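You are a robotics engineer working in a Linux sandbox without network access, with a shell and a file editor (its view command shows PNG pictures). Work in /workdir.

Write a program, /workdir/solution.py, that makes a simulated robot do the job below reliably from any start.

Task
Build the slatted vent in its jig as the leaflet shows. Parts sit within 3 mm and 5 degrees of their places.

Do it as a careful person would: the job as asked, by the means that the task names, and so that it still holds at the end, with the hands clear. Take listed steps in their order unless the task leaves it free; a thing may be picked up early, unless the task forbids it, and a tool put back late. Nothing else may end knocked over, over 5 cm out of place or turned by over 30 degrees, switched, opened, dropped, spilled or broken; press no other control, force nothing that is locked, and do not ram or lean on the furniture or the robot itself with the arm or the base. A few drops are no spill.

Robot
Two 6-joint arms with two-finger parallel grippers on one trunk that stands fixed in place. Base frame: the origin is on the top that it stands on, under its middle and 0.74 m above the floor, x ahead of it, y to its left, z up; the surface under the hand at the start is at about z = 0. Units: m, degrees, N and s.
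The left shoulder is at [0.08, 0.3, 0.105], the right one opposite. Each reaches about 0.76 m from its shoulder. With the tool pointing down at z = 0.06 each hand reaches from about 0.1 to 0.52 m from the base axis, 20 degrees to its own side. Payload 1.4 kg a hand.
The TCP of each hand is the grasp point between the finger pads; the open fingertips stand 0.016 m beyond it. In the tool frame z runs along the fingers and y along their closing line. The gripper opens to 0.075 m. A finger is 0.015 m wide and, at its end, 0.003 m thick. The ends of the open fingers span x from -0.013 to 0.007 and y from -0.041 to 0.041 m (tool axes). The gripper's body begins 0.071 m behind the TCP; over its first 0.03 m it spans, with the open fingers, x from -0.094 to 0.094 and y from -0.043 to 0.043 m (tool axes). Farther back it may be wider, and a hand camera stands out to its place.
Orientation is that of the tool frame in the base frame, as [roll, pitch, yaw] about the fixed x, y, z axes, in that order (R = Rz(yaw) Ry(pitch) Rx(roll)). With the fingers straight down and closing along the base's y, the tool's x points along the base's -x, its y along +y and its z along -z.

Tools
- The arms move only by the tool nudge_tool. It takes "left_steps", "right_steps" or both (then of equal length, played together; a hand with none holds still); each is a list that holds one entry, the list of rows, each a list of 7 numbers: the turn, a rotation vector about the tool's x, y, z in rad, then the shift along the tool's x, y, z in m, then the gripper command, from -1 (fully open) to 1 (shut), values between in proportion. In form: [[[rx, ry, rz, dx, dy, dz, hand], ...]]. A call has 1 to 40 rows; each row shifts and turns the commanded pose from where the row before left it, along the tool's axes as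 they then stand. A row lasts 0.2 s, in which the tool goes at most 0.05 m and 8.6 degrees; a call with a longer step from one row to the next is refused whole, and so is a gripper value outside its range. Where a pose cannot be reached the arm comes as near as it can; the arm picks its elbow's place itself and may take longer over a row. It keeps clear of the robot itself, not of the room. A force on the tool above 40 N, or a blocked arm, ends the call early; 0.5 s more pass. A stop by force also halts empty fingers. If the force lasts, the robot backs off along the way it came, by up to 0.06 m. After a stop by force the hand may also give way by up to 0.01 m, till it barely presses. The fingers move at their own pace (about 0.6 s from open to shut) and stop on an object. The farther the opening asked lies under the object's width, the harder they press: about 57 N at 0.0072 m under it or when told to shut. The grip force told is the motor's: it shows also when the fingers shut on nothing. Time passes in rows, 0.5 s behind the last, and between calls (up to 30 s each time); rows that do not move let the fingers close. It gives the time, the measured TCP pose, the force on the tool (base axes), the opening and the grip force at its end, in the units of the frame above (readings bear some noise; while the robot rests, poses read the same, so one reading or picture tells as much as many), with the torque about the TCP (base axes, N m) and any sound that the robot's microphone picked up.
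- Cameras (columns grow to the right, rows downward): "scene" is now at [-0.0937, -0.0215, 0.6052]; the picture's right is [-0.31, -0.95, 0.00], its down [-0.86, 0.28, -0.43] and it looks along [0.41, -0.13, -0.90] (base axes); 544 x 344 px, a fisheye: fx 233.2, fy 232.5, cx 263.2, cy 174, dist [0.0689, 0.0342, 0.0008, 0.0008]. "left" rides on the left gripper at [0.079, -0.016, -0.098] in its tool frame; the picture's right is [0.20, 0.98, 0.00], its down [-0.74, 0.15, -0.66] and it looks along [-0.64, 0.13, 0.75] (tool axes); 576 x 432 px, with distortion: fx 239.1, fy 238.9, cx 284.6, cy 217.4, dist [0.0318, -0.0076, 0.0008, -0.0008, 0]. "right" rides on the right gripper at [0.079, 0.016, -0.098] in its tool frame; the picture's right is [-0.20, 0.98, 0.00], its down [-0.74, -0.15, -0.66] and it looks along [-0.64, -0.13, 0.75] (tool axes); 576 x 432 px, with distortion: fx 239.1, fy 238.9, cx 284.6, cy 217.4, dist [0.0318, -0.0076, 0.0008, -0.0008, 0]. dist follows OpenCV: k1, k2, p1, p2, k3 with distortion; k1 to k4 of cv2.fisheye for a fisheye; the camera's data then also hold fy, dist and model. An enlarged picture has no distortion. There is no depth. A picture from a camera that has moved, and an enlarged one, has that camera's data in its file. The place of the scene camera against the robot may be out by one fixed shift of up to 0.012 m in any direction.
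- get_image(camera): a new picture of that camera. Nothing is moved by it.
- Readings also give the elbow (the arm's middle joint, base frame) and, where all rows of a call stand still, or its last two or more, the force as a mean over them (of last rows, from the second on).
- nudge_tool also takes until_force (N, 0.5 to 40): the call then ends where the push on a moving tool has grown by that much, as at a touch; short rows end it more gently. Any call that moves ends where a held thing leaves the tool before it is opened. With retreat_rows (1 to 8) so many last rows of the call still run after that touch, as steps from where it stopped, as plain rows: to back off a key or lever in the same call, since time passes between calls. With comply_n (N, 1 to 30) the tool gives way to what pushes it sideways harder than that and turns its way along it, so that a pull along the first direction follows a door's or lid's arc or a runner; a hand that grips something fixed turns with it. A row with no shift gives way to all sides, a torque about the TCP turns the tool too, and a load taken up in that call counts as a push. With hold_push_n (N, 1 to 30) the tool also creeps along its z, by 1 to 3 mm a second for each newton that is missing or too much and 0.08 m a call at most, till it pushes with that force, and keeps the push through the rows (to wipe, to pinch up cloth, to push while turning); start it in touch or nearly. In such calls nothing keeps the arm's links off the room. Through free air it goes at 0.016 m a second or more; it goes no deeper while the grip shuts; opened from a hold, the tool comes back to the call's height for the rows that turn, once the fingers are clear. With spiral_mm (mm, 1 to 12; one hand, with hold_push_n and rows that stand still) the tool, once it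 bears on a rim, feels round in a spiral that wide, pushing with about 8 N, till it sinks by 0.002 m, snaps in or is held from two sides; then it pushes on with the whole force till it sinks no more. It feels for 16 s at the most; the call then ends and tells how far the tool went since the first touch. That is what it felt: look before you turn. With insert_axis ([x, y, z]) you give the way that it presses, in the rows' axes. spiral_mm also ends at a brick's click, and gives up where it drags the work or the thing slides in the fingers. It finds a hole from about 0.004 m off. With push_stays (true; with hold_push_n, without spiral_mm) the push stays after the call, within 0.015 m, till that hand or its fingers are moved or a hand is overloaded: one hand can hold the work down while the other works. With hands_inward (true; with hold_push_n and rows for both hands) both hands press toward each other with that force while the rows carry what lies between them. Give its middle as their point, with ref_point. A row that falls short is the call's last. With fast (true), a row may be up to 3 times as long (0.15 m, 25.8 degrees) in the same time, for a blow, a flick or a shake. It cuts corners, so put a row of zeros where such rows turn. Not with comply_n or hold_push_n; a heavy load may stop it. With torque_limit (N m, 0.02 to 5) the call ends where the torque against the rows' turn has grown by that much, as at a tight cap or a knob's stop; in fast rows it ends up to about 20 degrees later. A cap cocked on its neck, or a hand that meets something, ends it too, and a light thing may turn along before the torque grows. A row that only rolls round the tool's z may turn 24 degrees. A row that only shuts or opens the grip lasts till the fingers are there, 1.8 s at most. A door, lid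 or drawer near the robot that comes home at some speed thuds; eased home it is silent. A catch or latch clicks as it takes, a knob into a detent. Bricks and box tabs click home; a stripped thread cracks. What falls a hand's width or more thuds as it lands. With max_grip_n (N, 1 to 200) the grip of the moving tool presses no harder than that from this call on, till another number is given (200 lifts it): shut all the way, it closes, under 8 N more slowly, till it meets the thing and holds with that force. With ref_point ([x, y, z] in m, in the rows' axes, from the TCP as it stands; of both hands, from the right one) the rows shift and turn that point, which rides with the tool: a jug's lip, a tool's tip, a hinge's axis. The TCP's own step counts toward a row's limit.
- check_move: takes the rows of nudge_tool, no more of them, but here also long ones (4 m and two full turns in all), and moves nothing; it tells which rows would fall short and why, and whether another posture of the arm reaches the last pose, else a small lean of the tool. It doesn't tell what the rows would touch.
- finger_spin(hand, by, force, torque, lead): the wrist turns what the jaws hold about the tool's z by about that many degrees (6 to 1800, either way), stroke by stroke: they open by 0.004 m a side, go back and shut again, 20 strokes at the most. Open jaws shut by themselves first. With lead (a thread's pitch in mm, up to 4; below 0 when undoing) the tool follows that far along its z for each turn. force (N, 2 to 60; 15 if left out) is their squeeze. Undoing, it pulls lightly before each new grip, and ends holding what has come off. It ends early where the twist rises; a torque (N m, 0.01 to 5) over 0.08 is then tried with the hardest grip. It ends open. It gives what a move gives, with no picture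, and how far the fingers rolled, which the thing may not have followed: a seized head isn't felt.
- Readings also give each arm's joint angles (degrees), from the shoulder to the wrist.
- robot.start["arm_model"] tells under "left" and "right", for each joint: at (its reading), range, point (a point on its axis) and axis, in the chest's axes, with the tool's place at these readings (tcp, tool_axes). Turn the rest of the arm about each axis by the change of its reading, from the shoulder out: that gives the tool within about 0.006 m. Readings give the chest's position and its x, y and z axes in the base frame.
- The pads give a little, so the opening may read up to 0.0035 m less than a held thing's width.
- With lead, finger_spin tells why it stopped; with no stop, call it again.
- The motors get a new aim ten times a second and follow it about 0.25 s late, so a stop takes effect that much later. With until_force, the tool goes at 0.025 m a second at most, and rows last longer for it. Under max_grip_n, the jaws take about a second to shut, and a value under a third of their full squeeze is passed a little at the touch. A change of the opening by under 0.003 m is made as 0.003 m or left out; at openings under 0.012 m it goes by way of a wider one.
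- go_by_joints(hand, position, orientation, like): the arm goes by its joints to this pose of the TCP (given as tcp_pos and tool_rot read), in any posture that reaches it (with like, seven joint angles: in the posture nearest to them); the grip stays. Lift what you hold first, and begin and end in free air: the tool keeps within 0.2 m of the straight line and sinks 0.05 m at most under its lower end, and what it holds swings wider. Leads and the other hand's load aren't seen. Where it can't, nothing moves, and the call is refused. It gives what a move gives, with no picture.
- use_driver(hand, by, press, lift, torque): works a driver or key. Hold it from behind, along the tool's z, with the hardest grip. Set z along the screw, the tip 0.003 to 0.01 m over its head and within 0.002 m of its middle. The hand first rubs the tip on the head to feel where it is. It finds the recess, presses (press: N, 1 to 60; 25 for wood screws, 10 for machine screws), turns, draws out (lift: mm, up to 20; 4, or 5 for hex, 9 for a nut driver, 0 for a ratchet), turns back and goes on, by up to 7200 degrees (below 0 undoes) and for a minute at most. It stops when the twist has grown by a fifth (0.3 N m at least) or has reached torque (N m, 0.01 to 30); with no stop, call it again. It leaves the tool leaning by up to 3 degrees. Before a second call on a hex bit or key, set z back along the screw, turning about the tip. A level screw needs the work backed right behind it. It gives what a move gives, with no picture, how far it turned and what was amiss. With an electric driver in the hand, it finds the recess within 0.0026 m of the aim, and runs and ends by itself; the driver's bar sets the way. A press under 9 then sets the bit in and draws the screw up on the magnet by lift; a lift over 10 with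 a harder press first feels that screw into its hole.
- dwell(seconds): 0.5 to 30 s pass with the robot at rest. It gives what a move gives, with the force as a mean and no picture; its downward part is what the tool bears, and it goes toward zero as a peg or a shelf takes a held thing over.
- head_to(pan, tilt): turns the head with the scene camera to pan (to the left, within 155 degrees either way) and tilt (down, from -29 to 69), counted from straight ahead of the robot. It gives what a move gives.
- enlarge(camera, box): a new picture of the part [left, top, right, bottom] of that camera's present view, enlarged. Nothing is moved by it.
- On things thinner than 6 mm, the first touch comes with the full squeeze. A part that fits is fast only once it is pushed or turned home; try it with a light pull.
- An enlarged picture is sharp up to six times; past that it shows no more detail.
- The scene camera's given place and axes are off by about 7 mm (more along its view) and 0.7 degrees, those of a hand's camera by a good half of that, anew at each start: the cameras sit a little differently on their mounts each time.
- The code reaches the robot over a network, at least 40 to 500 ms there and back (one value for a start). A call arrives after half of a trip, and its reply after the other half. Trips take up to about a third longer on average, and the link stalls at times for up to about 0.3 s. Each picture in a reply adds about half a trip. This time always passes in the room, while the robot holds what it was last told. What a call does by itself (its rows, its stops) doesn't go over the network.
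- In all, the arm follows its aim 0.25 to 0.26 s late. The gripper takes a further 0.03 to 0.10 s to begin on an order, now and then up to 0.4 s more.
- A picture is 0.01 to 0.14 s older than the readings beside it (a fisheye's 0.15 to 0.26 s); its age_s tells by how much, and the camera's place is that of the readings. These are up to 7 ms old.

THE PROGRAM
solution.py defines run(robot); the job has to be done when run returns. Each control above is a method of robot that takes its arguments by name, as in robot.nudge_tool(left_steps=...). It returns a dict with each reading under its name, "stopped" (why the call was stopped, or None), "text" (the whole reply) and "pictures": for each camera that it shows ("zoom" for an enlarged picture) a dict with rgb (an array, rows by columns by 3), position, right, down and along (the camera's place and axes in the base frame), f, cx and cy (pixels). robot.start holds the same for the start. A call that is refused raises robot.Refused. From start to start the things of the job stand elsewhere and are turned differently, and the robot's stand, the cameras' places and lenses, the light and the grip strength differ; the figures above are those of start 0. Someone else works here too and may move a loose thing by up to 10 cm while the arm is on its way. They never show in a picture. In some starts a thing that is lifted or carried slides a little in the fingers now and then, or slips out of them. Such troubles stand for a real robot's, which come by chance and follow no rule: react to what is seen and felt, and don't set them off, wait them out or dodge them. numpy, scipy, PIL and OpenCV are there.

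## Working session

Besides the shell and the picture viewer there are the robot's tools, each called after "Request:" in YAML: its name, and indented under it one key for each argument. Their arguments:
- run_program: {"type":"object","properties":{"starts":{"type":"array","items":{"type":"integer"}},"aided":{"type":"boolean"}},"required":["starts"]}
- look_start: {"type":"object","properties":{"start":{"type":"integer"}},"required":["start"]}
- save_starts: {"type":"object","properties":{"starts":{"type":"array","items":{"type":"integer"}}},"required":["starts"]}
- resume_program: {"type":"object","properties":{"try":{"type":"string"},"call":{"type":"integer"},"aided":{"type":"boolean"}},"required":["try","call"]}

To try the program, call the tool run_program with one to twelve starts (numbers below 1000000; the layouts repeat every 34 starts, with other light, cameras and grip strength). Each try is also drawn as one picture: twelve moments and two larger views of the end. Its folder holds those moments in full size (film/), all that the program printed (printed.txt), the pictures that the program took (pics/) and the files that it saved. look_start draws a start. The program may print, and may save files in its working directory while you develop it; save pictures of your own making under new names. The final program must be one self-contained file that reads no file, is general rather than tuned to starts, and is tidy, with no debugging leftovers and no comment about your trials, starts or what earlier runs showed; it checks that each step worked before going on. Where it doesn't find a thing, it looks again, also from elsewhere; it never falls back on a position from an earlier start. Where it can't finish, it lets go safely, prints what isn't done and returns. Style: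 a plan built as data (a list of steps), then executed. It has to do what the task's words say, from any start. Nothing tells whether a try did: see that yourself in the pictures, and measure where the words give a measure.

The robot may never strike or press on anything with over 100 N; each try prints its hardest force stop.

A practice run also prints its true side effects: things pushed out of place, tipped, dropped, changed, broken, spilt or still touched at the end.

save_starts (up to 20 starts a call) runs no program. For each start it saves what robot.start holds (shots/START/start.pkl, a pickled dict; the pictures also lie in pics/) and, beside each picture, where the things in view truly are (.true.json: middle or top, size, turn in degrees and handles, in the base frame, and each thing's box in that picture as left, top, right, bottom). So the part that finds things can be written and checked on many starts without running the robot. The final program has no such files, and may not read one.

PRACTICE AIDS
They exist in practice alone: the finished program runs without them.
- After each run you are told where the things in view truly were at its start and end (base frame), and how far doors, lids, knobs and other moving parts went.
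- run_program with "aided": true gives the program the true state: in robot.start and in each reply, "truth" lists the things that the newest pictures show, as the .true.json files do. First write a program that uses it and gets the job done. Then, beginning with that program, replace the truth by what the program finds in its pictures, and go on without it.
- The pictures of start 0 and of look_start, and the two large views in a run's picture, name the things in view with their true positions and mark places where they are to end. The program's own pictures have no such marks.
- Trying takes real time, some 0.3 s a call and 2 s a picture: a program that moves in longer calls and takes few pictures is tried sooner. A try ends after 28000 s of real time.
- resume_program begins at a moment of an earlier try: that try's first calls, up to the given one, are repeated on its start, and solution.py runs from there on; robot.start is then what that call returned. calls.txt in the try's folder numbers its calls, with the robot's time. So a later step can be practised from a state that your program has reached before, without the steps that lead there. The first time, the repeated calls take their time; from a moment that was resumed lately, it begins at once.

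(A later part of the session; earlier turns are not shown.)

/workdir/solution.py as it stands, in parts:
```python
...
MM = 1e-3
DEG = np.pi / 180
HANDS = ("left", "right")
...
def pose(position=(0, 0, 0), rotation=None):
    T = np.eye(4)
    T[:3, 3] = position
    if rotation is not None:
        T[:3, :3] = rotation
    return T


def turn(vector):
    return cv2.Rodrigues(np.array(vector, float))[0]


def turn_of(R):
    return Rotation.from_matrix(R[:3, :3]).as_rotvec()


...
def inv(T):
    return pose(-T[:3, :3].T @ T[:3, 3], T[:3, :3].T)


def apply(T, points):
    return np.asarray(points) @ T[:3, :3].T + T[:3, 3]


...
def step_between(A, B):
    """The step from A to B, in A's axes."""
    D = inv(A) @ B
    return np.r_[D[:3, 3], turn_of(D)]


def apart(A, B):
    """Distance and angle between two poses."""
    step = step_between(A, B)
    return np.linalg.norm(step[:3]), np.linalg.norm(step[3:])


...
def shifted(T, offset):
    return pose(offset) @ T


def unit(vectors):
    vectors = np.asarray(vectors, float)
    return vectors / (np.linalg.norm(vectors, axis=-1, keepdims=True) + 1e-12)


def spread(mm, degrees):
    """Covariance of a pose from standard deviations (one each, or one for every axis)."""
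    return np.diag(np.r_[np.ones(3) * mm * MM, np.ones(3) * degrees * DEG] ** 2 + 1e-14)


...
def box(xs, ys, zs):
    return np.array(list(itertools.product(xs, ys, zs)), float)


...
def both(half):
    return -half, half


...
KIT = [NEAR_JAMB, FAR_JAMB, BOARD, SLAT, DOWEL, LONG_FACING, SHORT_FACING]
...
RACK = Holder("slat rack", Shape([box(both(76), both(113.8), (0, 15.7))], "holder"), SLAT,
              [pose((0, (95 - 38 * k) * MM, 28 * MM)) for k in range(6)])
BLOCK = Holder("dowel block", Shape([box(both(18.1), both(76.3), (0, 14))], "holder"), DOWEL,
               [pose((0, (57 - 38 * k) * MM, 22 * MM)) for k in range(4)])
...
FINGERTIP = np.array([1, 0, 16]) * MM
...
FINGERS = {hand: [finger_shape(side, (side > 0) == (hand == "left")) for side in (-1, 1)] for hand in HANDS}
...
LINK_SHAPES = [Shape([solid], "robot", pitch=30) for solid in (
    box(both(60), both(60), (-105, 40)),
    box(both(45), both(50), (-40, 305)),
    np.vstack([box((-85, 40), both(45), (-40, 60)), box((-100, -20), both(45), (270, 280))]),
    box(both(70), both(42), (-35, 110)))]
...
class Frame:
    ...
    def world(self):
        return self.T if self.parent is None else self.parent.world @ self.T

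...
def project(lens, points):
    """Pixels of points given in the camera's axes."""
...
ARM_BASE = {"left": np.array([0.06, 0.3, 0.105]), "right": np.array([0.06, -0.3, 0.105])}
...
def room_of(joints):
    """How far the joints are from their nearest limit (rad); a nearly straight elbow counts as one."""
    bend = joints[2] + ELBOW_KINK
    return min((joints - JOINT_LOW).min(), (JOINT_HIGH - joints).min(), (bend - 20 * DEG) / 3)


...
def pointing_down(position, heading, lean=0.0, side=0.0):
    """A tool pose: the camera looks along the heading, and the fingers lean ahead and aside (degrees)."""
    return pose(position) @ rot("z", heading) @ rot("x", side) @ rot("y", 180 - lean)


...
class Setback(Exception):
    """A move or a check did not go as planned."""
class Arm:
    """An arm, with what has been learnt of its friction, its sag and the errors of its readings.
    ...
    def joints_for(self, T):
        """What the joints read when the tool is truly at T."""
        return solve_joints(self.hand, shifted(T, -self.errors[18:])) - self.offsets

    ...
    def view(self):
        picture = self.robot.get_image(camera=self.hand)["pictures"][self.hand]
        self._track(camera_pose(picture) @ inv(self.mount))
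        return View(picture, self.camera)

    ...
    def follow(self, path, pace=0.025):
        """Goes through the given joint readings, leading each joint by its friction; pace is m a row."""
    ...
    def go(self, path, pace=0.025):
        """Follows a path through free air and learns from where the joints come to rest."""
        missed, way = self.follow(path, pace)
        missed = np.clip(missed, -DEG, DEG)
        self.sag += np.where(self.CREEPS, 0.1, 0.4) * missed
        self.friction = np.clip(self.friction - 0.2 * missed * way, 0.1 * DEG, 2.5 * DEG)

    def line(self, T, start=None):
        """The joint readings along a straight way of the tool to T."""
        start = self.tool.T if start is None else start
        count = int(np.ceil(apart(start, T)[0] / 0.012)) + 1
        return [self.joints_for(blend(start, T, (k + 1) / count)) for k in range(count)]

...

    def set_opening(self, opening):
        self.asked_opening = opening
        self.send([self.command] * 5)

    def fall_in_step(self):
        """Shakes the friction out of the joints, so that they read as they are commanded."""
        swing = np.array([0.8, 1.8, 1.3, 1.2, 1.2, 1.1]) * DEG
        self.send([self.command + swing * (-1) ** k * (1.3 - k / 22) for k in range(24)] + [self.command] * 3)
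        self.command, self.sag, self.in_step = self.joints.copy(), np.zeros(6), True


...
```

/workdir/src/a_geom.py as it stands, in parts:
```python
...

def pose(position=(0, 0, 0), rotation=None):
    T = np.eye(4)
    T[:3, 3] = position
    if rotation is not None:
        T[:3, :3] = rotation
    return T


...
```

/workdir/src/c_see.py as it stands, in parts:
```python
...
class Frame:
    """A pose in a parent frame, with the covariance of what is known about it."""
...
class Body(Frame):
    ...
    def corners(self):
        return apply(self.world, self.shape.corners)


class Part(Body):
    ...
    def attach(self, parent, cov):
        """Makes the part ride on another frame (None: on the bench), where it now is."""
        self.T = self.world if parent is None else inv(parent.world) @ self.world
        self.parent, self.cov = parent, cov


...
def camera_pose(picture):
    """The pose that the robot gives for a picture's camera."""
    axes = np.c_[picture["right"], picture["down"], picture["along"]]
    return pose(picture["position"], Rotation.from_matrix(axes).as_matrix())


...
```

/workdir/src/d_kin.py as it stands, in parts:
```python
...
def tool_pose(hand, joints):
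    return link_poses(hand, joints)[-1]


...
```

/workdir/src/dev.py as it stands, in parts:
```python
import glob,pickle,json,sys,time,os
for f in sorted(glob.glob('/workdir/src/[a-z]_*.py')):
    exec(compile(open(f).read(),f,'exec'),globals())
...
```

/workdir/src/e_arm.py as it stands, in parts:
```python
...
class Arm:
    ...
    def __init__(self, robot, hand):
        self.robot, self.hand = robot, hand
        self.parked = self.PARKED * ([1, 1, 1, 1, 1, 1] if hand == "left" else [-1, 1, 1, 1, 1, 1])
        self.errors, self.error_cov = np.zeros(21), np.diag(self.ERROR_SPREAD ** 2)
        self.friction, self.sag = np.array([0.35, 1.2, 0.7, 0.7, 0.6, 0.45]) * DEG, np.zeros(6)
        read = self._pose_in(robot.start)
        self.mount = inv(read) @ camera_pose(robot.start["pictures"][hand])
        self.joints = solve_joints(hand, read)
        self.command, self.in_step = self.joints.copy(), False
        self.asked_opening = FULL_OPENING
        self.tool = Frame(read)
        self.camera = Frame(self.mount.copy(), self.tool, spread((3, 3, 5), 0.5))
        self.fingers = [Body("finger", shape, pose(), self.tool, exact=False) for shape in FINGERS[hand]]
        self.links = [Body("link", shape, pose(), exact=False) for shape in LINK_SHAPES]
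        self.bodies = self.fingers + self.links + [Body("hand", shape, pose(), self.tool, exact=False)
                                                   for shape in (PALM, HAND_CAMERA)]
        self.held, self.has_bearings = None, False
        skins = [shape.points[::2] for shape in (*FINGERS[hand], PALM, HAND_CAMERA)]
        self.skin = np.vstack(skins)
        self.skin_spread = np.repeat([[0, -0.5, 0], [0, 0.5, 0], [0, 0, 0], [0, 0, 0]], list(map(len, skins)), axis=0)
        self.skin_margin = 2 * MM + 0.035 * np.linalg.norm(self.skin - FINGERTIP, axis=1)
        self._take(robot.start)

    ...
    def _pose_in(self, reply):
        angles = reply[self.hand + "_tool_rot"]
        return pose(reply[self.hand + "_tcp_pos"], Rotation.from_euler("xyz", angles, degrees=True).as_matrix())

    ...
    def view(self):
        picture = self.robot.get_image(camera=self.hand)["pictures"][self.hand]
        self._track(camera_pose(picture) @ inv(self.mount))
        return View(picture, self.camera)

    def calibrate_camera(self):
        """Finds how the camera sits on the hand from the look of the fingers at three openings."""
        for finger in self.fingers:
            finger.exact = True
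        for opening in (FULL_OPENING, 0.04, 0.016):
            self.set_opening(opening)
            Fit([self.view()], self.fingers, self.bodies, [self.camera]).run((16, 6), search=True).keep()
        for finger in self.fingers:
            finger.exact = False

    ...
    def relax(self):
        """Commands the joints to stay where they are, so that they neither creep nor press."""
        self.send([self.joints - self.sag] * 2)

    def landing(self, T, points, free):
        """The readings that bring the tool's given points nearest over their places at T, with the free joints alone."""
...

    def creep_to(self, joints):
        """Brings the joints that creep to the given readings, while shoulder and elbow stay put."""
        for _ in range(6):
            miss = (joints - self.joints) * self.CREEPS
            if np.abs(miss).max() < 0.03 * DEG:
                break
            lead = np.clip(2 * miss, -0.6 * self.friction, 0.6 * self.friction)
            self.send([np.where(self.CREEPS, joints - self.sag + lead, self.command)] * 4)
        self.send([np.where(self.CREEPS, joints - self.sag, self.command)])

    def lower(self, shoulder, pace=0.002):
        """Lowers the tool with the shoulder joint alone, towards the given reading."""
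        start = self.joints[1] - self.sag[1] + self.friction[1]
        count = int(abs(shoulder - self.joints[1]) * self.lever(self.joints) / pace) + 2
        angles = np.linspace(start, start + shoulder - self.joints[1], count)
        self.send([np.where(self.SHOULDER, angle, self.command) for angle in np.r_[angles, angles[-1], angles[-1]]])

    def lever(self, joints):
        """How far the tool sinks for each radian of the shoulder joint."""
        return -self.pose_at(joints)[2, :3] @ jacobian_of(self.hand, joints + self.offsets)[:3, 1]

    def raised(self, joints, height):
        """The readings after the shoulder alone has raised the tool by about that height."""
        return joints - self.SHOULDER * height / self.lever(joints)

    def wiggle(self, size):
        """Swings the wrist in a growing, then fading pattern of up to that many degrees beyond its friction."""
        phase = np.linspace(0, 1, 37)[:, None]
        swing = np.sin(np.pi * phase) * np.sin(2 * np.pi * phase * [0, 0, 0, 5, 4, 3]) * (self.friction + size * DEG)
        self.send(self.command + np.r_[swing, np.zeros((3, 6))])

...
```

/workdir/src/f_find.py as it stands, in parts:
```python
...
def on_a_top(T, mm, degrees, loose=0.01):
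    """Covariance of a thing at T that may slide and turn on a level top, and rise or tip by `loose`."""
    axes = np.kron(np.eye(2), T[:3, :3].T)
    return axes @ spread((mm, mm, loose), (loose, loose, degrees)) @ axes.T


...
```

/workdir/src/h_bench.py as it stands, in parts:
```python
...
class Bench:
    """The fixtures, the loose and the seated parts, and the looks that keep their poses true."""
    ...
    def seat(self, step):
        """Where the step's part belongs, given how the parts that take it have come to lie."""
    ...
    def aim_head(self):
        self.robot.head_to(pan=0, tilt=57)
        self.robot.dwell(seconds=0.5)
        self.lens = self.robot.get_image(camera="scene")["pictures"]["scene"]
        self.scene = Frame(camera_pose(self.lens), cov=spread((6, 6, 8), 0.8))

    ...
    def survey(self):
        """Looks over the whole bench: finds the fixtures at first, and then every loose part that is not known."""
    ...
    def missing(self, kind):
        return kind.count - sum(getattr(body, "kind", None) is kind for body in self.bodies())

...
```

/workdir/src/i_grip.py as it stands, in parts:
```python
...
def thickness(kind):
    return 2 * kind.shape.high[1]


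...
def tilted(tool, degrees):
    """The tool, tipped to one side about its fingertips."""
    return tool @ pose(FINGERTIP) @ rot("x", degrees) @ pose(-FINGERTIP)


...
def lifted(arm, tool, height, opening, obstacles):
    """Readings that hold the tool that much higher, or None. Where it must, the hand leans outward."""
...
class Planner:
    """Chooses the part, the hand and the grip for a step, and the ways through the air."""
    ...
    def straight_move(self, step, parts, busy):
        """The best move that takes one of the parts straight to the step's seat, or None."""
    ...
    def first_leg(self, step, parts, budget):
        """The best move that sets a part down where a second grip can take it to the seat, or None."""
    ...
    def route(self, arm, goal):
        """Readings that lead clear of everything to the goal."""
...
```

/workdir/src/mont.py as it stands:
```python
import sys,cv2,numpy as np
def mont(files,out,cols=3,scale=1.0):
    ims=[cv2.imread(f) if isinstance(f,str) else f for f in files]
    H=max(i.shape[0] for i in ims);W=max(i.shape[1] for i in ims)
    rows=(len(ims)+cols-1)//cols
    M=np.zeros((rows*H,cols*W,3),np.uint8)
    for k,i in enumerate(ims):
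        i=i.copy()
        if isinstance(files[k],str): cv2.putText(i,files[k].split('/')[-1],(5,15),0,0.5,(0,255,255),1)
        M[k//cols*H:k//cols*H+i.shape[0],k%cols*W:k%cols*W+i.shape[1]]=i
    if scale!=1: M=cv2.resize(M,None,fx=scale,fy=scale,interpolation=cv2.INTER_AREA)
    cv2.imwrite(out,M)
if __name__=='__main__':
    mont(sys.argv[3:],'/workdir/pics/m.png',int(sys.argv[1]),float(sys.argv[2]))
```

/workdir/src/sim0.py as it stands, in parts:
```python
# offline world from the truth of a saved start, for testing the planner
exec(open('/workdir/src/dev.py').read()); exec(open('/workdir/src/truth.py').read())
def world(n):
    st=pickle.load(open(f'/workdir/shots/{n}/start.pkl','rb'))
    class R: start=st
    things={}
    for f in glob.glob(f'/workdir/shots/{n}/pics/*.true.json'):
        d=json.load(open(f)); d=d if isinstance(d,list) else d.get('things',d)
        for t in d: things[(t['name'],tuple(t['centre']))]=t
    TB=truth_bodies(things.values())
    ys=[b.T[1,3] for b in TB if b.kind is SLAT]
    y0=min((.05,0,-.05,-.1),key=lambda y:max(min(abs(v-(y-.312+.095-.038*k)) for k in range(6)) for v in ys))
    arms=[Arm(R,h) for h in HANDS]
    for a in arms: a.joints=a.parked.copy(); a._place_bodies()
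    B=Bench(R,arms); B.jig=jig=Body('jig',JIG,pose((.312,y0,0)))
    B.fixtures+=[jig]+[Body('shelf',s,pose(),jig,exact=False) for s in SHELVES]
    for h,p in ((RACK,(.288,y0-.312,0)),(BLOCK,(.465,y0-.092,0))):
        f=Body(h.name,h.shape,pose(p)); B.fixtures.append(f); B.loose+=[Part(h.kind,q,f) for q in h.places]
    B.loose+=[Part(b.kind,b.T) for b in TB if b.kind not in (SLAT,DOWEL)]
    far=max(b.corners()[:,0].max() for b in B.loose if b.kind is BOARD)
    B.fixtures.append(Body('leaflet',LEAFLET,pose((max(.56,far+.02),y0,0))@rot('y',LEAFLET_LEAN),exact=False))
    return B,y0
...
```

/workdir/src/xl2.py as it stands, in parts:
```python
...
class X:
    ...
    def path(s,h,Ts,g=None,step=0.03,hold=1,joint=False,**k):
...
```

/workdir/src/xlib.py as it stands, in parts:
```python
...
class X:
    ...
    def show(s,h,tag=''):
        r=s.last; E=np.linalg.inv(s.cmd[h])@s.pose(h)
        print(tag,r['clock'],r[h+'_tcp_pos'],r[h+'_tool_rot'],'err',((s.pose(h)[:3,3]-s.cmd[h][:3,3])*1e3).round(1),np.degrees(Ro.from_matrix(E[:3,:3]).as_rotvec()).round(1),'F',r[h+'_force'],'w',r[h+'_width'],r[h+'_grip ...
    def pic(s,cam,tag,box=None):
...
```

```bash
cd /workdir && cat > src/j_do.py <<'EOF'


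# ---------------------------------------------------------------- doing the job

def underside(part):
    """The lowest corners of a held part, in the tool's frame."""
    shape = part.shape
    return apply(part.T, shape.corners[shape.corners[:, 2] < shape.low[2] + 0.1 * MM])


class Builder:
    """Carries out the steps of the plan."""

    GAP = 7 * MM

    def __init__(self, robot):
        self.arms = [Arm(robot, hand) for hand in HANDS]
        self.bench = Bench(robot, self.arms)
        self.planner = Planner(self.bench)
        self.busy = None

    def prepare(self):
        for arm in self.arms:
            arm.calibrate_camera()
            arm.go([arm.raised(arm.joints, 0.1), arm.parked])
            arm.fall_in_step()
        self.bench.aim_head()
        self.bench.survey()

    # -- getting about

    def travel(self, arm, goal):
        if goal is None:
            raise Setback(f"the {arm.hand} arm has no room above its goal")
        arm.go(self.planner.route(arm, goal), pace=0.03 if arm.held else 0.04)

    def park(self):
        if self.busy:
            self.travel(self.busy, self.busy.parked)
            self.busy = None

    def call_on(self, arm):
        """Makes way for this arm; the first time, it takes its bearings over the jig."""
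        if arm is not self.busy:
            self.park()
        self.busy = arm
        if not arm.has_bearings:
            side = np.sign(ARM_BASE[arm.hand][1])
            for x, y, z, heading in ((0, 0.1, 0.17, -20), (0.02, 0.04, 0.12, -70)):
                place = apply(self.bench.jig.T, (x, side * y, z))
                self.travel(arm, arm.joints_for(pointing_down(place, side * heading, 18)))
                self.bench.look(arm)
            arm.has_bearings = True

    def aim(self, arm, look, tool, points, tolerance):
        """Steers by sight till the shoulder alone would bring the hand to tool(); gives its reading there."""
        for turn_left in range(5, -1, -1):
            look()
            joints, miss = arm.landing(tool(), points(), arm.SHOULDER)
            if miss < tolerance or not turn_left:
                return joints[1]
            arm.creep_to(arm.landing(tool(), points(), arm.SHOULDER | arm.CREEPS)[0])

    # -- taking a part

    def pick(self, move):
        arm, part, take = move.arm, move.part, move.take
        part.T = part.T @ take.twin
        depth = part.kind.grip_depth * MM

        def tool():
            return tilted(part.world @ move.hold, take.tilt)

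        def look():
            support, count = self.bench.look(arm).support(part)
            if support < 0.3 or count < 8:
                raise Setback(f"the {part.name} is not where it was")

        self.call_on(arm)
        arm.asked_opening = take.opening
        self.travel(arm, lifted(arm, tool(), LIFT, take.opening, self.planner.obstacles()))
        look()
        arm.go([arm.raised(arm.joints_for(tool()), depth + 0.012)])
        tips = FINGERTIP + box(both(0.015), both(take.opening / 2), [0])
        arm.lower(self.aim(arm, look, tool, lambda: tips, 1.5 * MM))
        look()
        arm.set_opening(0)
        if not -4 * MM < arm.opening - thickness(part.kind) < 2.5 * MM:
            raise Setback(f"the fingers did not close on the {part.name}")
        self.bench.take(arm, part)
        self.watch_load(arm)
        obstacles, start = self.planner.obstacles(), arm.tool.T.copy()
        rise = [lifted(arm, start, height, arm.opening, obstacles) for height in (0.008, 0.016, 0.03, 0.05, LIFT)]
        arm.go([joints for joints in rise if joints is not None], pace=0.012)
        self.watch_load(arm)

    def watch_load(self, arm, near=None):
        """Looks, and makes sure that the part is still in the fingers."""
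        if arm.opening < thickness(arm.held.kind) - 4 * MM:
            raise Setback(f"the {arm.held.name} has slipped out")
        return self.bench.look(arm, near)

    # -- giving it up

    def let_go(self, arm, opening, back):
        """Opens the fingers without strain in the arm, and draws them off the part."""
        part = arm.held
        arm.relax()
        arm.set_opening(opening)
        arm.held = None
        part.attach(None, spread(1, 1))
        clear = shifted(arm.tool.T, back * (part.kind.grip_depth + 8) * MM)
        return clear

    def withdraw(self, arm, tool):
        obstacles = self.planner.obstacles()
        rise = lifted(arm, tool, 0.015, arm.opening, obstacles)
        first = arm.line(tool) if room_of(arm.joints_for(tool)) > DEG else []
        arm.go(first + [arm.raised(arm.joints, 0.04) if rise is None else rise], pace=0.008)

    def set_down(self, move):
        arm, part = move.arm, move.part

        def tool():
            return move.spot @ move.give.twin @ inv(part.T)

        self.travel(arm, lifted(arm, tool(), LIFT / 2, arm.opening, self.planner.obstacles()))
        self.watch_load(arm)
        arm.go([arm.raised(arm.joints_for(tool()), self.GAP)], pace=0.01)
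        self.watch_load(arm)
        arm.lower(arm.landing(shifted(tool(), (0, 0, -3 * MM)), underside(part), arm.SHOULDER)[0][1])
        self.watch_load(arm)
        clear = self.let_go(arm, move.give.opening, np.array([0, 0, 1]))
        part.T = move.spot @ move.give.twin @ pose((0, 0, 0))
        part.cov = on_a_top(part.T, 4, 1.5, 0.05)
        self.bench.loose.append(part)
        self.withdraw(arm, clear)
        self.bench.look(arm)
        part.cov = on_a_top(part.T, 1.5, 0.6, 0.05)

    def insert(self, step, move):
        arm, part, bench = move.arm, move.part, self.bench
        way_out = bench.way_out(step)
        axis, slide = unit(way_out), np.linalg.norm(way_out)

        def tool(out=slide):
            return shifted(bench.seat(step) @ move.give.twin, axis * out) @ inv(part.T)

        def look():
            self.watch_load(arm, bench.seat(step)[:3, 3] + way_out)

        def still_out():
            return (part.world[2, 3] - bench.seat(step)[2, 3]) / axis[2]

        self.travel(arm, lifted(arm, tool(), LIFT / 2, arm.opening, self.planner.obstacles()))
        self.watch_load(arm)
        for _ in range(4):
            arm.go([arm.raised(arm.joints_for(tool()), self.GAP)], pace=0.01)
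            shoulder = self.aim(arm, look, tool, lambda: underside(part), 0.4 * MM)
            arm.lower(shoulder + 7 * MM / arm.lever(arm.joints))
            if axis[2] < 0.9:
                arm.follow(arm.line(tool(slide - 0.012)), pace=0.003)
            look()
            for size in (0.4, 0.9):
                if still_out() > slide - 3 * MM:
                    arm.wiggle(size)
                    look()
            if still_out() < slide - 3 * MM:
                break
        else:
            raise Setback(f"the {step.name} does not go in")
        for push in (2, 5, 8, 12):
            if still_out() < move.give.short + 1.0 * MM + move.give.short / 5:
                break
            arm.follow(arm.line(tool(move.give.short - push * MM)), pace=0.005)
            if push > 5:
                arm.wiggle(0.5)
            look()
        clear = self.let_go(arm, move.give.opening, axis)
        bench.seated[step.name] = part
        self.withdraw(arm, clear)
        bench.check_seated(arm, step, part)

    def do(self, step):
        while step.name not in self.bench.seated:
            parts = [part for part in self.bench.loose if part.kind is step.kind]
            move = self.planner.straight_move(step, parts, self.busy)
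            if move is None or move.cost > 4:
                move = self.planner.first_leg(step, parts, move.cost - 2 if move else 9) or move
            if move is None:
                raise Setback(f"no hand can bring the {step.name} to its place")
            self.pick(move)
            if move.spot is None:
                self.insert(step, move)
            else:
                self.set_down(move)


def run(robot):
    builder = Builder(robot)
    builder.prepare()
    for step in PLAN:
        builder.do(step)
    builder.park()
EOF
python3 - <<'EOF'
s=open('/workdir/src/h_bench.py').read()
s+='''
    def take(self, arm, part):
        """Notes that the fingers have closed on the part, which puts it midway between their pads."""
        self.loose.remove(part)
        part.attach(arm.tool, spread((1.0, 0.3, 0.7), (0.4, 0.6, 0.3)))
        normal = part.T[:3, 1]
        square = pose(FINGERTIP) @ pose(rotation=turn(np.cross(normal, (0, np.sign(normal[1]), 0)))) @ pose(-FINGERTIP)
        part.T = square @ part.T
        part.T[1, 3] = 0
        arm.held = part

    def check_seated(self, arm, step, part):
        """Fits a part that has been let go in its seat, and tells how far it still stands out."""
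        home, axis = self.seat(step), unit(self.way_out(step))
        twin = min(step.kind.twins, key=lambda twin: apart(home @ twin, part.T)[1])
        fits = []
        for out in (0, (part.T[:3, 3] - home[:3, 3]) @ axis):
            part.T, part.cov = shifted(home @ twin, axis * out), spread(0.7, 0.5)
            fits.append((self.look(arm, home[:3, 3]).support(part)[0], part.T.copy()))
        part.T = max(fits, key=lambda entry: entry[0])[1]
        part.cov = spread(0.3, 0.15)
        return (part.T[:3, 3] - home[:3, 3]) @ axis
'''
open('/workdir/src/h_bench.py','w').write(s)
EOF
cat > src/debug.py <<'EOF'
# ---- development only: logging, overlays, checkpoints
import pickle,time,os,traceback,io
np.set_printoptions(precision=2,suppress=True,linewidth=220)
RESUME=None; STOP=None; PICS=True
#CONFIG
class Proxy:
    def __init__(s,r): s.r=r; s.start=r.start; s.n=0; s.truth=[]; s.clock=0; s.last=None
    def __getattr__(s,k):
        def f(**kw):
            s.n+=1; rep=getattr(s.r,k)(**kw); s.clock=rep.get('clock',s.clock); s.last=rep
            if rep.get('truth') and rep.get('pictures'): s.truth=rep['truth']
            if rep.get('stopped'): log('STOPPED',rep['stopped'])
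            snd=[l for l in rep.get('text','').splitlines() if 'sound' in l.lower() or 'heard' in l.lower()]
            if snd: log('SOUND',snd)
            return rep
        return f
_T0=time.time(); _P=None; _L=None; _depth=0
def log(*a):
    global _L
    if _L is None: _L=open('log.txt','w')
    print('%4d %5.0f'%(_P.n if _P else 0,_P.clock if _P else 0),' '*_depth+' '.join(str(x) for x in a),file=_L,flush=True)
def s6(d): return '[%5.1f %5.1f %5.1f|%5.2f %5.2f %5.2f]'%(*(d[:3]*1e3),*(d[3:]/DEG))
def registry():
    g=globals(); R={k:v for k,v in g.items() if isinstance(v,(type,Shape,Kind,Holder))}
    for k in KIT: R['shape '+k.name]=k.shape
    for h in (RACK,BLOCK): R['shape '+h.name]=h.shape
    for nm,L in (('SH',SHELVES),('ST',STAND),('LK',LINK_SHAPES),('FL',FINGERS['left']),('FR',FINGERS['right'])):
        for i,v in enumerate(L): R[nm+str(i)]=v
    R['robot']=_P; return R
def save(b,name):
    ids={id(v):k for k,v in registry().items()}
    class P(pickle.Pickler):
        def persistent_id(s,o): return ids.get(id(o))
    P(open(name,'wb')).dump(b)
def load(name):
    R=registry()
    class U(pickle.Unpickler):
        def persistent_load(s,k): return R[k]
    return U(open(name,'rb')).load()
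def draw(fit,view,label=''):
    im=np.clip(view.rgb,0,255).astype(np.uint8)[:,:,::-1].copy()
    for e in fit.edges:
        if e.view is not view: continue
        px=project(view.lens,apply(inv(view.camera.world)@e.body.world,e.points)); s=e.support()
        for p,q in zip(px,s): cv2.circle(im,tuple(int(v) for v in np.rint(p*16)),10,(0,255,0) if q>0.3 else (0,0,255),-1,cv2.LINE_AA,4)
    cv2.putText(im,label,(5,15),0,0.5,(0,255,255),1)
    return im
def wrap(cls,name,before=None,after=None,indent=0):
    if not hasattr(cls,name): return
    f=getattr(cls,name)
    def g(self,*a,**k):
        global _depth
        c=before(self,*a,**k) if before else None
        _depth+=indent
        try: r=f(self,*a,**k)
        except Setback as e:
            if not getattr(e,'told',0): log('SETBACK',e); e.told=1
            raise
        finally: _depth-=indent
        if after: after(self,c,r,*a,**k)
        return r
    setattr(cls,name,g)
_B=None; _STEP=None
def to_true(bench):
    y0=min((.05,0,-.05,-.1),key=lambda y:abs(y-bench.jig.T[1,3])); return pose((.312,y0,0))@inv(bench.jig.T)
def truth_of(bench,part):
    c=(to_true(bench)@part.world)[:3,3]
    ts=[t for t in _P.truth if part.name in t['name'] and 'centre' in t]
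    if not ts: return ''
    t=min(ts,key=lambda t:np.linalg.norm(t['centre']-c)); return 'est-true %s y%s t%s'%(((c-t['centre'])*1e3).round(1),t.get('yaw'),t.get('tilt'))
def after_look(bench,c,fit,arm,*a,**k):
    m='look %s inn %s sup %.2f/%d'%(arm.hand[0],s6(step_between(c,arm.tool.T)),*fit.support())
    if arm.held:
        m+=' held %.2f/%d %s'%(*fit.support(arm.held),s6(step_between(_HOLD,arm.held.T)) if _HOLD is not None else '')
        if _STEP is not None and _STEP.kind is arm.held.kind:
            h=bench.seat(_STEP); tw=min(arm.held.kind.twins,key=lambda t:apart(h@t,arm.held.world)[1]); W=arm.held.world@inv(tw)
            if apart(h,W)[0]<0.12: m+=' seat '+s6(np.r_[W[:3,3]-h[:3,3],turn_of(W@inv(h))])
        m+=' '+truth_of(bench,arm.held)
    elif _PART is not None and _PART in fit.watched:
        m+=' part %.2f/%d %s %s'%(*fit.support(_PART),s6(step_between(_HOLD,inv(arm.tool.T)@_PART.world)) if _PART in bench.loose else '',truth_of(bench,_PART))
    log(m)
    if PICS:
        os.makedirs('ov',exist_ok=True)
        for i,v in enumerate(fit.views): cv2.imwrite('ov/%04d_%d.jpg'%(_P.n,i),draw(fit,v,str(_P.n)),[1,88])
_HOLD=None; _PART=None
def before_pick(b,m):
    global _HOLD,_PART
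    _HOLD=inv(m.hold); _PART=m.part
    log('PICK',m.part.name,m.arm.hand,'at',(m.part.world[:3,3]*1e3).round(),'cost %.1f lean %.0f off %.0f tilt %s open %.0f short %.0f'%(m.cost,np.degrees(np.arcsin(np.clip(m.hold[0,2],-1,1))),(m.hold@pose(FINGERTIP))[0,3]*1e3,m.take.tilt,m.take.opening*1e3,m.give.short*1e3),'spot' if m.spot is not None else '')
def before_do(b,st):
    global _STEP
    _STEP=st; save(b,'state_%d.pkl'%_P.n); log('==== STEP',st.name,'real %.0fs'%(time.time()-_T0))
def force(arm): return 'F%s'%np.round(_P.last[arm.hand+'_force'])
wrap(Bench,'look',lambda b,arm,*a,**k:arm.tool.T.copy(),after_look)
wrap(Builder,'pick',before_pick,indent=1)
wrap(Builder,'do',before_do)
for nm in ('insert','set_down','let_go','press','rake','recover','hand_over','inspect'): wrap(Builder,nm,(lambda nm:lambda b,*a,**k:log(nm.upper()))(nm),indent=1)
wrap(Arm,'go',None,lambda s,c,r,path,**k:log('go',s.hand[0],'n',len(path),'miss',(s.joints-path[-1])/DEG))
wrap(Arm,'creep_to',lambda s,j:((j-s.joints)*s.CREEPS/DEG,_P.n),lambda s,c,r,j:log('creep',c[0],'left',(j-s.joints)*s.CREEPS/DEG,'calls',_P.n-c[1]))
wrap(Arm,'lower',lambda s,q,**k:s.joints.copy(),lambda s,c,r,q,**k:log('lower %.1f mm, short %.1f'%((q-c[1])*s.lever(s.joints)*1e3,(q-s.joints[1])*s.lever(s.joints)*1e3),'others',(s.joints-c)/DEG,force(s)))
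wrap(Arm,'wiggle',None,lambda s,c,r,z:log('wiggle',z,force(s)))
wrap(Arm,'set_opening',None,lambda s,c,r,o:log('opening %.1f -> %.1f'%(o*1e3,s.opening*1e3),force(s)))
wrap(Arm,'calibrate_camera',None,lambda s,c,r:log('mount',s6(step_between(s.mount,s.camera.T))))
wrap(Bench,'survey',None,lambda b,c,r,*a,**k:log('SURVEY missing',{k.name:b.missing(k) for k in KIT if b.missing(k)},'jig',b.jig.T[:2,3]*1e3))
wrap(Bench,'check_seated',None,lambda b,c,r,arm,st,p:log('SEATED',st.name,'out',r,s6(np.r_[(inv(b.jig.T)@p.T)[:3,3]-st.home[:3,3],min((turn_of(inv(b.jig.T)@p.T@t@inv(st.home)) for t in p.kind.twins),key=np.linalg.norm)])))
_run=run
def run(robot):
    global _P,Builder,PLAN
    _P=Proxy(robot)
    if STOP: PLAN=PLAN[:[s.name for s in PLAN].index(STOP)+1]
    if RESUME:
        b=load(RESUME); _P.n=int(RESUME.split('_')[-1][:-4]); b.prepare=lambda:b.__dict__.pop('prepare'); cls=Builder; Builder=lambda r:b
        globals()['BuilderClass']=cls
    try: _run(_P)
    except Exception as e:
        log(traceback.format_exc()); print('FAILED',_STEP and _STEP.name,repr(e))
    log('END real %.0fs'%(time.time()-_T0))
EOF
cat > src/build.py <<'EOF'
import glob,sys
s=''.join(open(f).read() for f in sorted(glob.glob('/workdir/src/[a-z]_*.py')))
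conf=[a for a in sys.argv[1:] if '=' in a]
for extra in sys.argv[1:]:
    if '=' not in extra: s+='\n\n'+open(f'/workdir/src/{extra}.py').read()
s=s.replace('#CONFIG','\n'.join(conf))
open('/workdir/solution.py','w').write(s)
compile(s,'solution.py','exec')
print(len(s.splitlines()),'lines')
EOF
python3 src/build.py debug "STOP='left end board'"
```

```text
1775 lines
```

Request:
run_program:
  starts: [3]
  aided: true

```text
start 3: the program ran to its end; ended at 572 s after 351 calls; force stops 0; side effects: vent jamb1 is still touched; picture: runs/011_start3/film.png
truly, at the start (base frame, m): near jamb middle [0.388, 0.215, 0.023], turned -4.0 degrees; end board middle [0.427, 0.108, 0.023], turned -9.0 degrees; long facing middle [0.315, 0.335, 0.006], turned 3.0 degrees; short facing middle [0.429, -0.288, 0.006], turned -1.0 degrees; far jamb middle [0.408, 0.261, 0.023], turned 0.0 degrees; end board middle [0.499, 0.1, 0.023], turned -23.0 degrees; long facing middle [0.226, 0.43, 0.006], turned -180.0 degrees; short facing middle [0.499, -0.32, 0.006], turned 9.0 degrees; cedar slat middle [0.288, -0.217, 0.028], turned -90.0 degrees; cedar slat middle [0.288, -0.255, 0.028], turned -90.0 degrees; cedar slat middle [0.288, -0.293, 0.028], turned -90.0 degrees; cedar slat middle [0.288, -0.331, 0.028], turned -90.0 degrees; cedar slat middle [0.288, -0.369, 0.028], turned -90.0 degrees; cedar slat middle [0.288, -0.407, 0.028], turned -90.0 degrees; dowel middle [0.465, -0.073, 0.022], turned -90.0 degrees; dowel middle [0.465, -0.111, 0.022], turned -90.0 degrees
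truly, at the end (base frame, m): near jamb middle [0.243, 0.0, 0.035], turned -90.0 degrees; end board middle [0.427, 0.108, 0.023], turned -9.0 degrees; short facing middle [0.429, -0.288, 0.006], turned -1.0 degrees; far jamb middle [0.382, -0.004, 0.039], turned -90.0 degrees; end board middle [0.499, 0.1, 0.023], turned -23.0 degrees; long facing middle [0.226, 0.43, 0.006], turned -180.0 degrees; short facing middle [0.499, -0.32, 0.006], turned 9.0 degrees; cedar slat middle [0.288, -0.217, 0.028], turned -90.0 degrees; cedar slat middle [0.288, -0.255, 0.028], turned -90.0 degrees; cedar slat middle [0.288, -0.293, 0.028], turned -90.0 degrees; cedar slat middle [0.288, -0.331, 0.028], turned -90.0 degrees; cedar slat middle [0.288, -0.369, 0.028], turned -90.0 degrees; cedar slat middle [0.288, -0.407, 0.028], turned -90.0 degrees; dowel middle [0.465, -0.035, 0.022], turned -90.0 degrees; dowel middle [0.465, -0.073, 0.022], turned -90.0 degrees; dowel middle [0.465, -0.111, 0.022], turned -90.0 degrees
FAILED far jamb Setback('the far jamb does not go in')
```

```bash
cd /workdir && sed -n 1,75p runs/011_start3/log.txt | cut -c1-230; tail -1 runs/011_start3/log.txt
```

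```text
   1     2 opening 75.0 -> 75.1 F[-0. -0.  0.]
   3     4 opening 40.0 -> 40.1 F[ 0. -1. -0.]
   5     6 opening 16.0 -> 16.0 F[-0.  1. -1.]
   6     6 mount [  0.6  -3.9   0.8| 0.47 -0.63 -0.22]
   7    15 go l n 2 miss [ 0.26  0.06  0.22 -0.28 -0.19  0.06]
   9    25 opening 75.0 -> 75.1 F[ 0. -1. -0.]
  11    27 opening 40.0 -> 40.1 F[0. 1. 1.]
  13    29 opening 16.0 -> 16.0 F[-0.  0. -1.]
  14    29 mount [ -0.4  -1.2  10.5| 0.81  0.08  0.23]
  15    38 go r n 2 miss [-0.09  0.6  -0.59  0.19  0.08 -0.08]
  23    49 SURVEY missing {} jig [321.     6.58]
  23    49 ==== STEP near jamb real 35s
  23    49 PICK near jamb left at [396. 223.  23.] cost 0.4 lean 0 off 0 tilt 0 open 38 short 0 
  24    69  go l n 3 miss [-0.23 -0.05  0.38  0.2  -0.04  0.31]
  25    69  look l inn [ -5.3   5.3  -0.8|-0.83 -2.02 -1.95] sup 0.61/1334 part 0.68/207 [-17.4 128.4 -136.3| 2.06 19.48 14.57] est-true [ 1.1  0.9 -0. ] y-4.0 t0
  26    73  go l n 3 miss [ 0.02  0.06  1.18 -0.59 -0.36 -0.32]
  27    73  look l inn [  1.5  -0.3   0.5|-0.08  0.21 -0.27] sup 0.62/708 part 0.00/0 [-160.3 115.5 -29.7| 9.86 15.08 65.03] est-true [ 1.1  0.9 -0. ] y-4.0 t0
  28    78  go l n 3 miss [-0.05 -0.21  0.49 -0.53 -0.28  0.4 ]
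  29    78  look l inn [ -3.7  -1.1  -1.7| 0.34 -0.20  0.11] sup 0.64/993 part 0.73/162 [ -5.2   1.0 -75.9| 0.17  0.49  0.64] est-true [ 0.7  1.3 -0. ] y-4.0 t0
  30    81  go l n 1 miss [ 0.01  0.58 -0.41  0.19  0.02  0.16]
  31    81  look l inn [  0.4  -0.6  -0.3| 0.05  0.00  0.04] sup 0.62/736 part 0.78/153 [-10.2   1.9 -33.7| 0.93  5.77  0.14] est-true [ 0.8  1.  -0. ] y-4.0 t0
  32    87  lower 34.3 mm, short -1.7 others [ 0.04  6.27  0.12 -0.29 -0.   -0.06] F[-1. -1.  1.]
  33    87  look l inn [ -0.8  -0.3  -0.7|-0.02 -0.03 -0.02] sup 0.61/572 part 0.70/125 [ -1.1   0.4   1.7|-0.08 -0.22  0.06] est-true [ 0.7  0.9 -0. ] y-4.0 t0
  34    89  opening 0.0 -> 17.3 F[-3.  0.  2.]
  35    89  look l inn [ -0.5  -0.2  -0.6| 0.05 -0.11  0.08] sup 0.59/582 held 0.66/90 [ -1.2  -0.1   2.1|-0.07 -0.13  0.05] est-true [0.5 0.5 0.5] y-4.0 t0
  36    94  go l n 5 miss [ 0.03  0.12  0.3  -0.57 -0.02 -0.06]
  37    94  look l inn [ -1.3  -0.4  -0.1| 0.14 -0.14  0.13] sup 0.65/756 held 0.64/90 [ -1.2  -0.1   2.1|-0.01 -0.11  0.04] est-true [0.9 0.  0.2] y-4.0 t0
  37    94 INSERT
  38    98  go l n 3 miss [-0.02  0.54  0.87 -0.81  0.47 -0.26]
  39    98  look l inn [ -0.0   1.0   1.9|-0.10  0.15 -0.25] sup 0.63/461 held 0.54/90 [ -1.2  -0.1   2.0|-0.08 -0.12  0.03] seat [ -1.0   0.6  34.1| 0.62  0.65  0.49] est-true [-0.2 -0.4  1.1] y-90.0 t1
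  40   102  go l n 1 miss [-0.05  0.27 -0.05 -0.34  0.34 -0.08]
  42   102  look l inn [  1.3   0.9   0.5|-0.09  0.26 -0.03] sup 0.63/571 held 0.54/181 [ -1.4  -0.0   2.3| 0.45 -0.00  0.11] seat [  1.0  -1.4  11.3|-0.92 -0.93  0.11] est-true [-0.2 -0.4  0.3] y-90.0 t1
  49   113  creep [0.01 0.   0.   0.18 0.13 0.11] left [0.12 0.   0.   0.15 0.05 0.1 ] calls 7
  51   113  look l inn [  0.6   1.5  -0.0|-0.09  0.00 -0.01] sup 0.63/572 held 0.54/181 [ -1.4  -0.0   2.5| 0.51  0.09  0.10] seat [  1.6  -1.2  11.8|-0.90 -1.01 -0.02] est-true [ 0.4 -0.2  0.8] y-90.0 t1
  58   125  creep [-0.    0.    0.    0.18  0.27 -0.02] left [ 0.05  0.    0.    0.15 -0.08  0.21] calls 7
  60   125  look l inn [  1.1   1.2  -0.1|-0.07  0.03  0.06] sup 0.63/571 held 0.54/181 [ -1.4  -0.0   2.5| 0.55  0.10  0.07] seat [  1.5  -1.2  11.9|-1.05 -0.81  0.06] est-true [ 0.3 -0.2  0.9] y-90.0 t1
  67   136  creep [-0.02  0.    0.    0.17  0.18  0.03] left [ 0.12  0.    0.    0.25 -0.05  0.04] calls 7
  69   136  look l inn [  1.1   1.0   0.2| 0.03  0.09 -0.06] sup 0.63/576 held 0.55/181 [ -1.5  -0.0   2.5| 0.56  0.14  0.06] seat [  1.2  -1.2  11.8|-1.15 -0.63 -0.04] est-true [ 0.  -0.2  0.8] y-90.0 t1
  76   148  creep [-0.03  0.    0.    0.14  0.06 -0.07] left [ 0.14  0.    0.    0.13 -0.    0.07] calls 7
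  78   148  look l inn [  1.1   1.3  -0.1|-0.05  0.03 -0.06] sup 0.63/573 held 0.54/180 [ -1.5  -0.0   2.5| 0.55  0.15  0.05] seat [  1.4  -1.0  12.0|-1.16 -0.63 -0.02] est-true [ 0.2 -0.   1. ] y-90.0 t1
  85   160  creep [-0.04  0.    0.    0.13  0.12 -0.07] left [0.05 0.   0.   0.01 0.07 0.09] calls 7
  87   160  look l inn [  0.8   1.0  -0.1|-0.04 -0.02  0.02] sup 0.63/571 held 0.54/180 [ -1.5  -0.0   2.5| 0.57  0.11  0.03] seat [  1.9  -1.3  12.4|-1.27 -0.65 -0.02] est-true [-0.4 -0.3  0.4] y-90.0 t2
  88   164  lower 13.6 mm, short 4.6 others [-0.24  1.52 -0.13  0.23 -0.06 -0.23] F[-3.  4.  3.]
  90   164  look l inn [  1.2   1.1  -0.7|-0.05  0.00 -0.04] sup 0.62/546 held 0.54/176 [ -1.4   0.0   2.5| 0.59  0.54 -0.05] seat [  0.7   0.9   4.7| 0.59  0.02 -0.07] est-true [ 0.5 -0.1  0.7] y-90.0 t1
  91   174  wiggle 0.4 F[-3.  4.  1.]
  93   174  look l inn [  0.7   0.7  -0.8| 0.06 -0.01  0.03] sup 0.62/518 held 0.53/151 [ -1.3  -0.1   2.3| 0.14  0.85 -0.10] seat [  0.3  -0.8   2.3| 0.76  0.73 -0.05] est-true [0.1 0.2 0.3] y-90.0 t1
  96   177  look l inn [  1.5   0.7  -0.0| 0.08  0.24  0.00] sup 0.61/511 held 0.54/147 [ -1.3  -0.1   2.2| 0.07  0.81 -0.12] seat [  0.4   0.5   0.5|-0.03  0.11  0.06] est-true [ 0.2 -0.5  0.5] y-90.0 t0
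  96   177  LET_GO
  98   182   opening 28.0 -> 27.5 F[ 1. -1. -1.]
  99   185  go l n 5 miss [-0.02 -0.57 -0.09 -0.14  0.02  0.07]
 101   185  look l inn [  0.2   0.8  -0.2|-0.17  0.10 -0.03] sup 0.61/781 part 0.56/261  est-true [-0.   0.2  0.2] y-90.0 t0
 103   185  look l inn [ -0.1  -0.0  -0.1| 0.01  0.01 -0.01] sup 0.61/783 part 0.56/261  est-true [-0.1  0.2  0.3] y-90.0 t0
 103   185  SEATED near jamb out 0.00030319627399968377 [  0.1   0.2   0.3| 0.08 -0.28  0.02]
 103   185 ==== STEP far jamb real 121s
 103   185 PICK far jamb left at [416. 268.  23.] cost 0.7 lean 10 off 0 tilt 0 open 38 short 0 
 104   192  go l n 3 miss [-0.04 -0.1  -0.53  0.4  -0.29  0.12]
 105   192  look l inn [  0.3   0.8  -1.4| 0.48  0.00 -0.04] sup 0.71/595 part 0.83/211 [ -0.4  -0.8 -80.0| 0.34  0.29  0.41] est-true [ 0.8  0.4 -0. ] y0.0 t0
 106   195  go l n 1 miss [ 0.14 -0.23  0.27 -0.08 -0.16  0.03]
 107   195  look l inn [  0.5  -0.5  -0.2|-0.02  0.03 -0.03] sup 0.67/470 part 0.72/206 [ -9.6  -0.5 -35.7| 0.36  6.08 -0.16] est-true [ 0.8  0.  -0. ] y0.0 t0
 114   206  creep [-0.02  0.    0.   -0.27  0.38  0.04] left [-0.05  0.    0.   -0.27  0.35 -0.  ] calls 7
 115   206  look l inn [ -0.4  -0.4   0.3|-0.04  0.00 -0.01] sup 0.67/468 part 0.71/205 [-10.5  -0.2 -36.2| 0.34  6.22 -0.11] est-true [ 0.8  0.  -0. ] y0.0 t0
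 116   212  lower 36.5 mm, short 2.0 others [-0.12  5.83  0.08 -0.23 -0.04 -0.06] F[-1.  0.  1.]
 117   212  look l inn [ -0.9   0.4  -0.7|-0.07  0.04 -0.11] sup 0.63/443 part 0.64/211 [ -1.5  -0.7  -2.5|-0.40  0.53 -0.18] est-true [ 0.9  0.1 -0. ] y0.0 t0
 118   215  opening 0.0 -> 17.3 F[-5.  0.  3.]
 119   215  look l inn [ -0.7  -0.0  -0.2|-0.00  0.01  0.03] sup 0.63/356 held 0.63/120 [ -1.3  -0.2  -2.2|-0.54  0.40 -0.11] est-true [1.  0.6 0. ] y0.0 t0
 120   219  go l n 5 miss [-0.05 -0.23  0.51 -0.37 -0.11 -0.08]
 121   219  look l inn [ -0.9  -0.2  -0.4| 0.15  0.05  0.09] sup 0.62/489 held 0.53/120 [ -1.2  -0.1  -2.2|-0.67  0.38 -0.02] est-true [0.5 0.5 0.3] y0.0 t0
 121   219 INSERT
 122   224  go l n 3 miss [-0.19 -0.6   1.3  -0.67 -0.14 -0.12]
 123   224  look l inn [  1.2   1.6   0.3|-0.04  0.03 -0.10] sup 0.62/960 held 0.52/123 [ -1.3  -0.2  -2.3|-0.63  0.44 -0.10] seat [ -0.4   1.3  41.1| 0.26 -0.18 -0.10] est-true [-0.2  0.3  0.1] y-90.0 t0
 124   228  go l n 1 miss [-0.15  0.78  0.5  -0.5   0.02 -0.16]
 126   228  look l inn [  1.0   1.0  -0.0| 0.05  0.21  0.12] sup 0.60/1268 held 0.54/380 [ -1.2  -0.1  -2.1|-0.42  0.43 -0.09] seat [  0.2  -0.0   5.1| 0.10 -0.25 -0.13] est-true [ 0.4 -0.   0.1] y-90.0 t0
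 133   240  creep [ 0.01 -0.    0.    0.06  0.06 -0.13] left [ 0.12 -0.    0.    0.11 -0.    0.04] calls 7
 135   240  look l inn [  1.1   1.2  -0.3| 0.02 -0.10  0.06] sup 0.58/1286 held 0.51/407 [ -1.3  -0.1  -1.9| 0.26  0.43 -0.12] seat [  1.0  -0.2   6.0|-0.17 -0.98 -0.18] est-true [0.2 0.8 0. ] y-90.0 t0
 142   251  creep [-0.01 -0.    0.    0.22  0.17 -0.21] left [ 0.21  0.   -0.    0.21  0.18  0.07] calls 7
 351   571 END real 408s
```

```bash
cd /workdir && cat > /tmp/t17.py <<'EOF'
exec(open('/workdir/src/dev.py').read())
for n in range(5):
    st=pickle.load(open(f'/workdir/shots/{n}/start.pkl','rb'))
    class R: start=st
    for h in HANDS:
        a=Arm(R,h); print(n,h,a.mount[:3,3]*1e3,turn_of(a.mount)/DEG,st[h+'_tcp_pos'],st[h+'_tool_rot'],(a.joints/DEG-st[h+'_joint angles'][:6]))
print([repr(v) for v in st['pictures']['left']['position']],[repr(v) for v in st['pictures']['left']['right']])
EOF
python3 /tmp/t17.py; ls runs/011_start3/pics | head -5; ls runs/*/*.pkl | head -20
```

```text
0 left [ 77.72 -15.11 -98.92] [-34.44 -27.87  74.76] [0.3981, 0.294, 0.1147] [-179.2, -0.5, -179.8] [ -1.13  -0.06  76.21   2.94 -78.39 -89.93]
0 right [ 79.76  15.72 -98.07] [-29.56 -36.17  96.88] [0.398, -0.2951, 0.1219] [179.3, -1.2, -179.1] [  0.04   0.05  73.52   8.13 -82.39 -89.66]
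1 left [ 79.55 -17.28 -98.5 ] [-34.36 -28.    74.6 ] [0.3981, 0.2947, 0.113] [-179.4, -0.6, -179.6] [ -0.98   0.03  76.49   2.27 -78.19 -90.28]
1 right [ 77.79  17.07 -98.09] [-29.52 -36.25  96.7 ] [0.3986, -0.2947, 0.1216] [179.3, -1.2, 179.6] [ -0.06  -0.02  73.41   8.2  -82.42 -88.46]
2 left [ 79.28 -18.13 -98.82] [-34.41 -27.92  74.72] [0.3972, 0.2951, 0.1145] [-179.4, -0.8, -179.7] [ -0.94   0.03  76.19   3.08 -78.69 -90.14]
2 right [ 78.04  17.39 -98.24] [-29.55 -36.23  96.84] [0.3979, -0.2951, 0.1218] [179.5, -1.2, 179.8] [ -0.01   0.01  73.6    7.98 -82.11 -88.81]
3 left [ 77.84 -16.17 -98.4 ] [-34.41 -27.95  74.61] [0.3972, 0.2946, 0.115] [-179.3, -0.6, -179.6] [ -0.96   0.03  76.33   2.94 -78.49 -90.16]
3 right [ 79.35  16.15 -98.02] [-29.48 -36.26  96.72] [0.3973, -0.2953, 0.1221] [179.5, -1.2, 179.7] [ -0.05  -0.03  73.75   7.98 -82.22 -88.75]
4 left [ 79.85 -17.07 -98.98] [-34.36 -27.9   74.59] [0.3984, 0.2943, 0.1181] [-179.2, -0.5, -179.7] [ -0.97  -0.04  75.27   4.76 -79.19 -89.97]
4 right [ 77.29  17.1  -98.16] [-29.54 -36.23  96.77] [0.3971, -0.2953, 0.1248] [179.4, -0.8, 179.6] [ -0.01  -0.04  73.65   8.18 -82.41 -88.61]
['np.float64(0.3195)', 'np.float64(0.2782)', 'np.float64(0.218)'] ['np.float64(-0.2102)', 'np.float64(0.9776)', 'np.float64(-0.0118)']
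000_left.json
000_left.png
000_right.json
000_right.png
000_scene.json
runs/005_start0/log.pkl
runs/006_start0/log.pkl
runs/009_start2/survey.pkl
runs/010_start10/survey.pkl
runs/010_start11/survey.pkl
runs/010_start13/survey.pkl
runs/010_start16/survey.pkl
runs/010_start18/survey.pkl
runs/010_start4/survey.pkl
runs/011_start3/state_103.pkl
runs/011_start3/state_23.pkl
```

```bash
cd /workdir && python3 - <<'EOF'
s=open('src/e_arm.py').read()
s=s.replace('''        self.mount = inv(read) @ camera_pose(robot.start["pictures"][hand])
''','''        self.mount = None
''')
s=s.replace("self.camera = Frame(self.mount.copy(), self.tool, spread((3, 3, 5), 0.5))","self.camera = Frame(pose(), self.tool, spread((3, 3, 5), 0.5))")
s=s.replace('''        picture = self.robot.get_image(camera=self.hand)["pictures"][self.hand]
''','''        picture = self.robot.get_image(camera=self.hand)["pictures"][self.hand]
        if self.mount is None:
            self.mount = inv(tool_pose(self.hand, self.joints)) @ camera_pose(picture)
            self.camera.T = self.mount.copy()
''')
open('src/e_arm.py','w').write(s)
s=open('src/debug.py').read()
s=s.replace("wrap(Arm,'wiggle'","wrap(Arm,'send',None,lambda s,c,r,cmds:VERB and log('    send',len(cmds),'cmd-read',(s.command+s.sag-s.joints)/DEG,'read',s.joints/DEG))\nwrap(Arm,'wiggle'")
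s=s.replace("PICS=True","PICS=True; VERB=False")
s=s.replace("log('mount',s6(step_between(s.mount,s.camera.T)))","log('mount',s.mount[:3,3]*1e3,s6(step_between(s.mount,s.camera.T)))")
open('src/debug.py','w').write(s)
EOF
python3 src/build.py debug "STOP='far jamb'" VERB=True
```

```text
1780 lines
```

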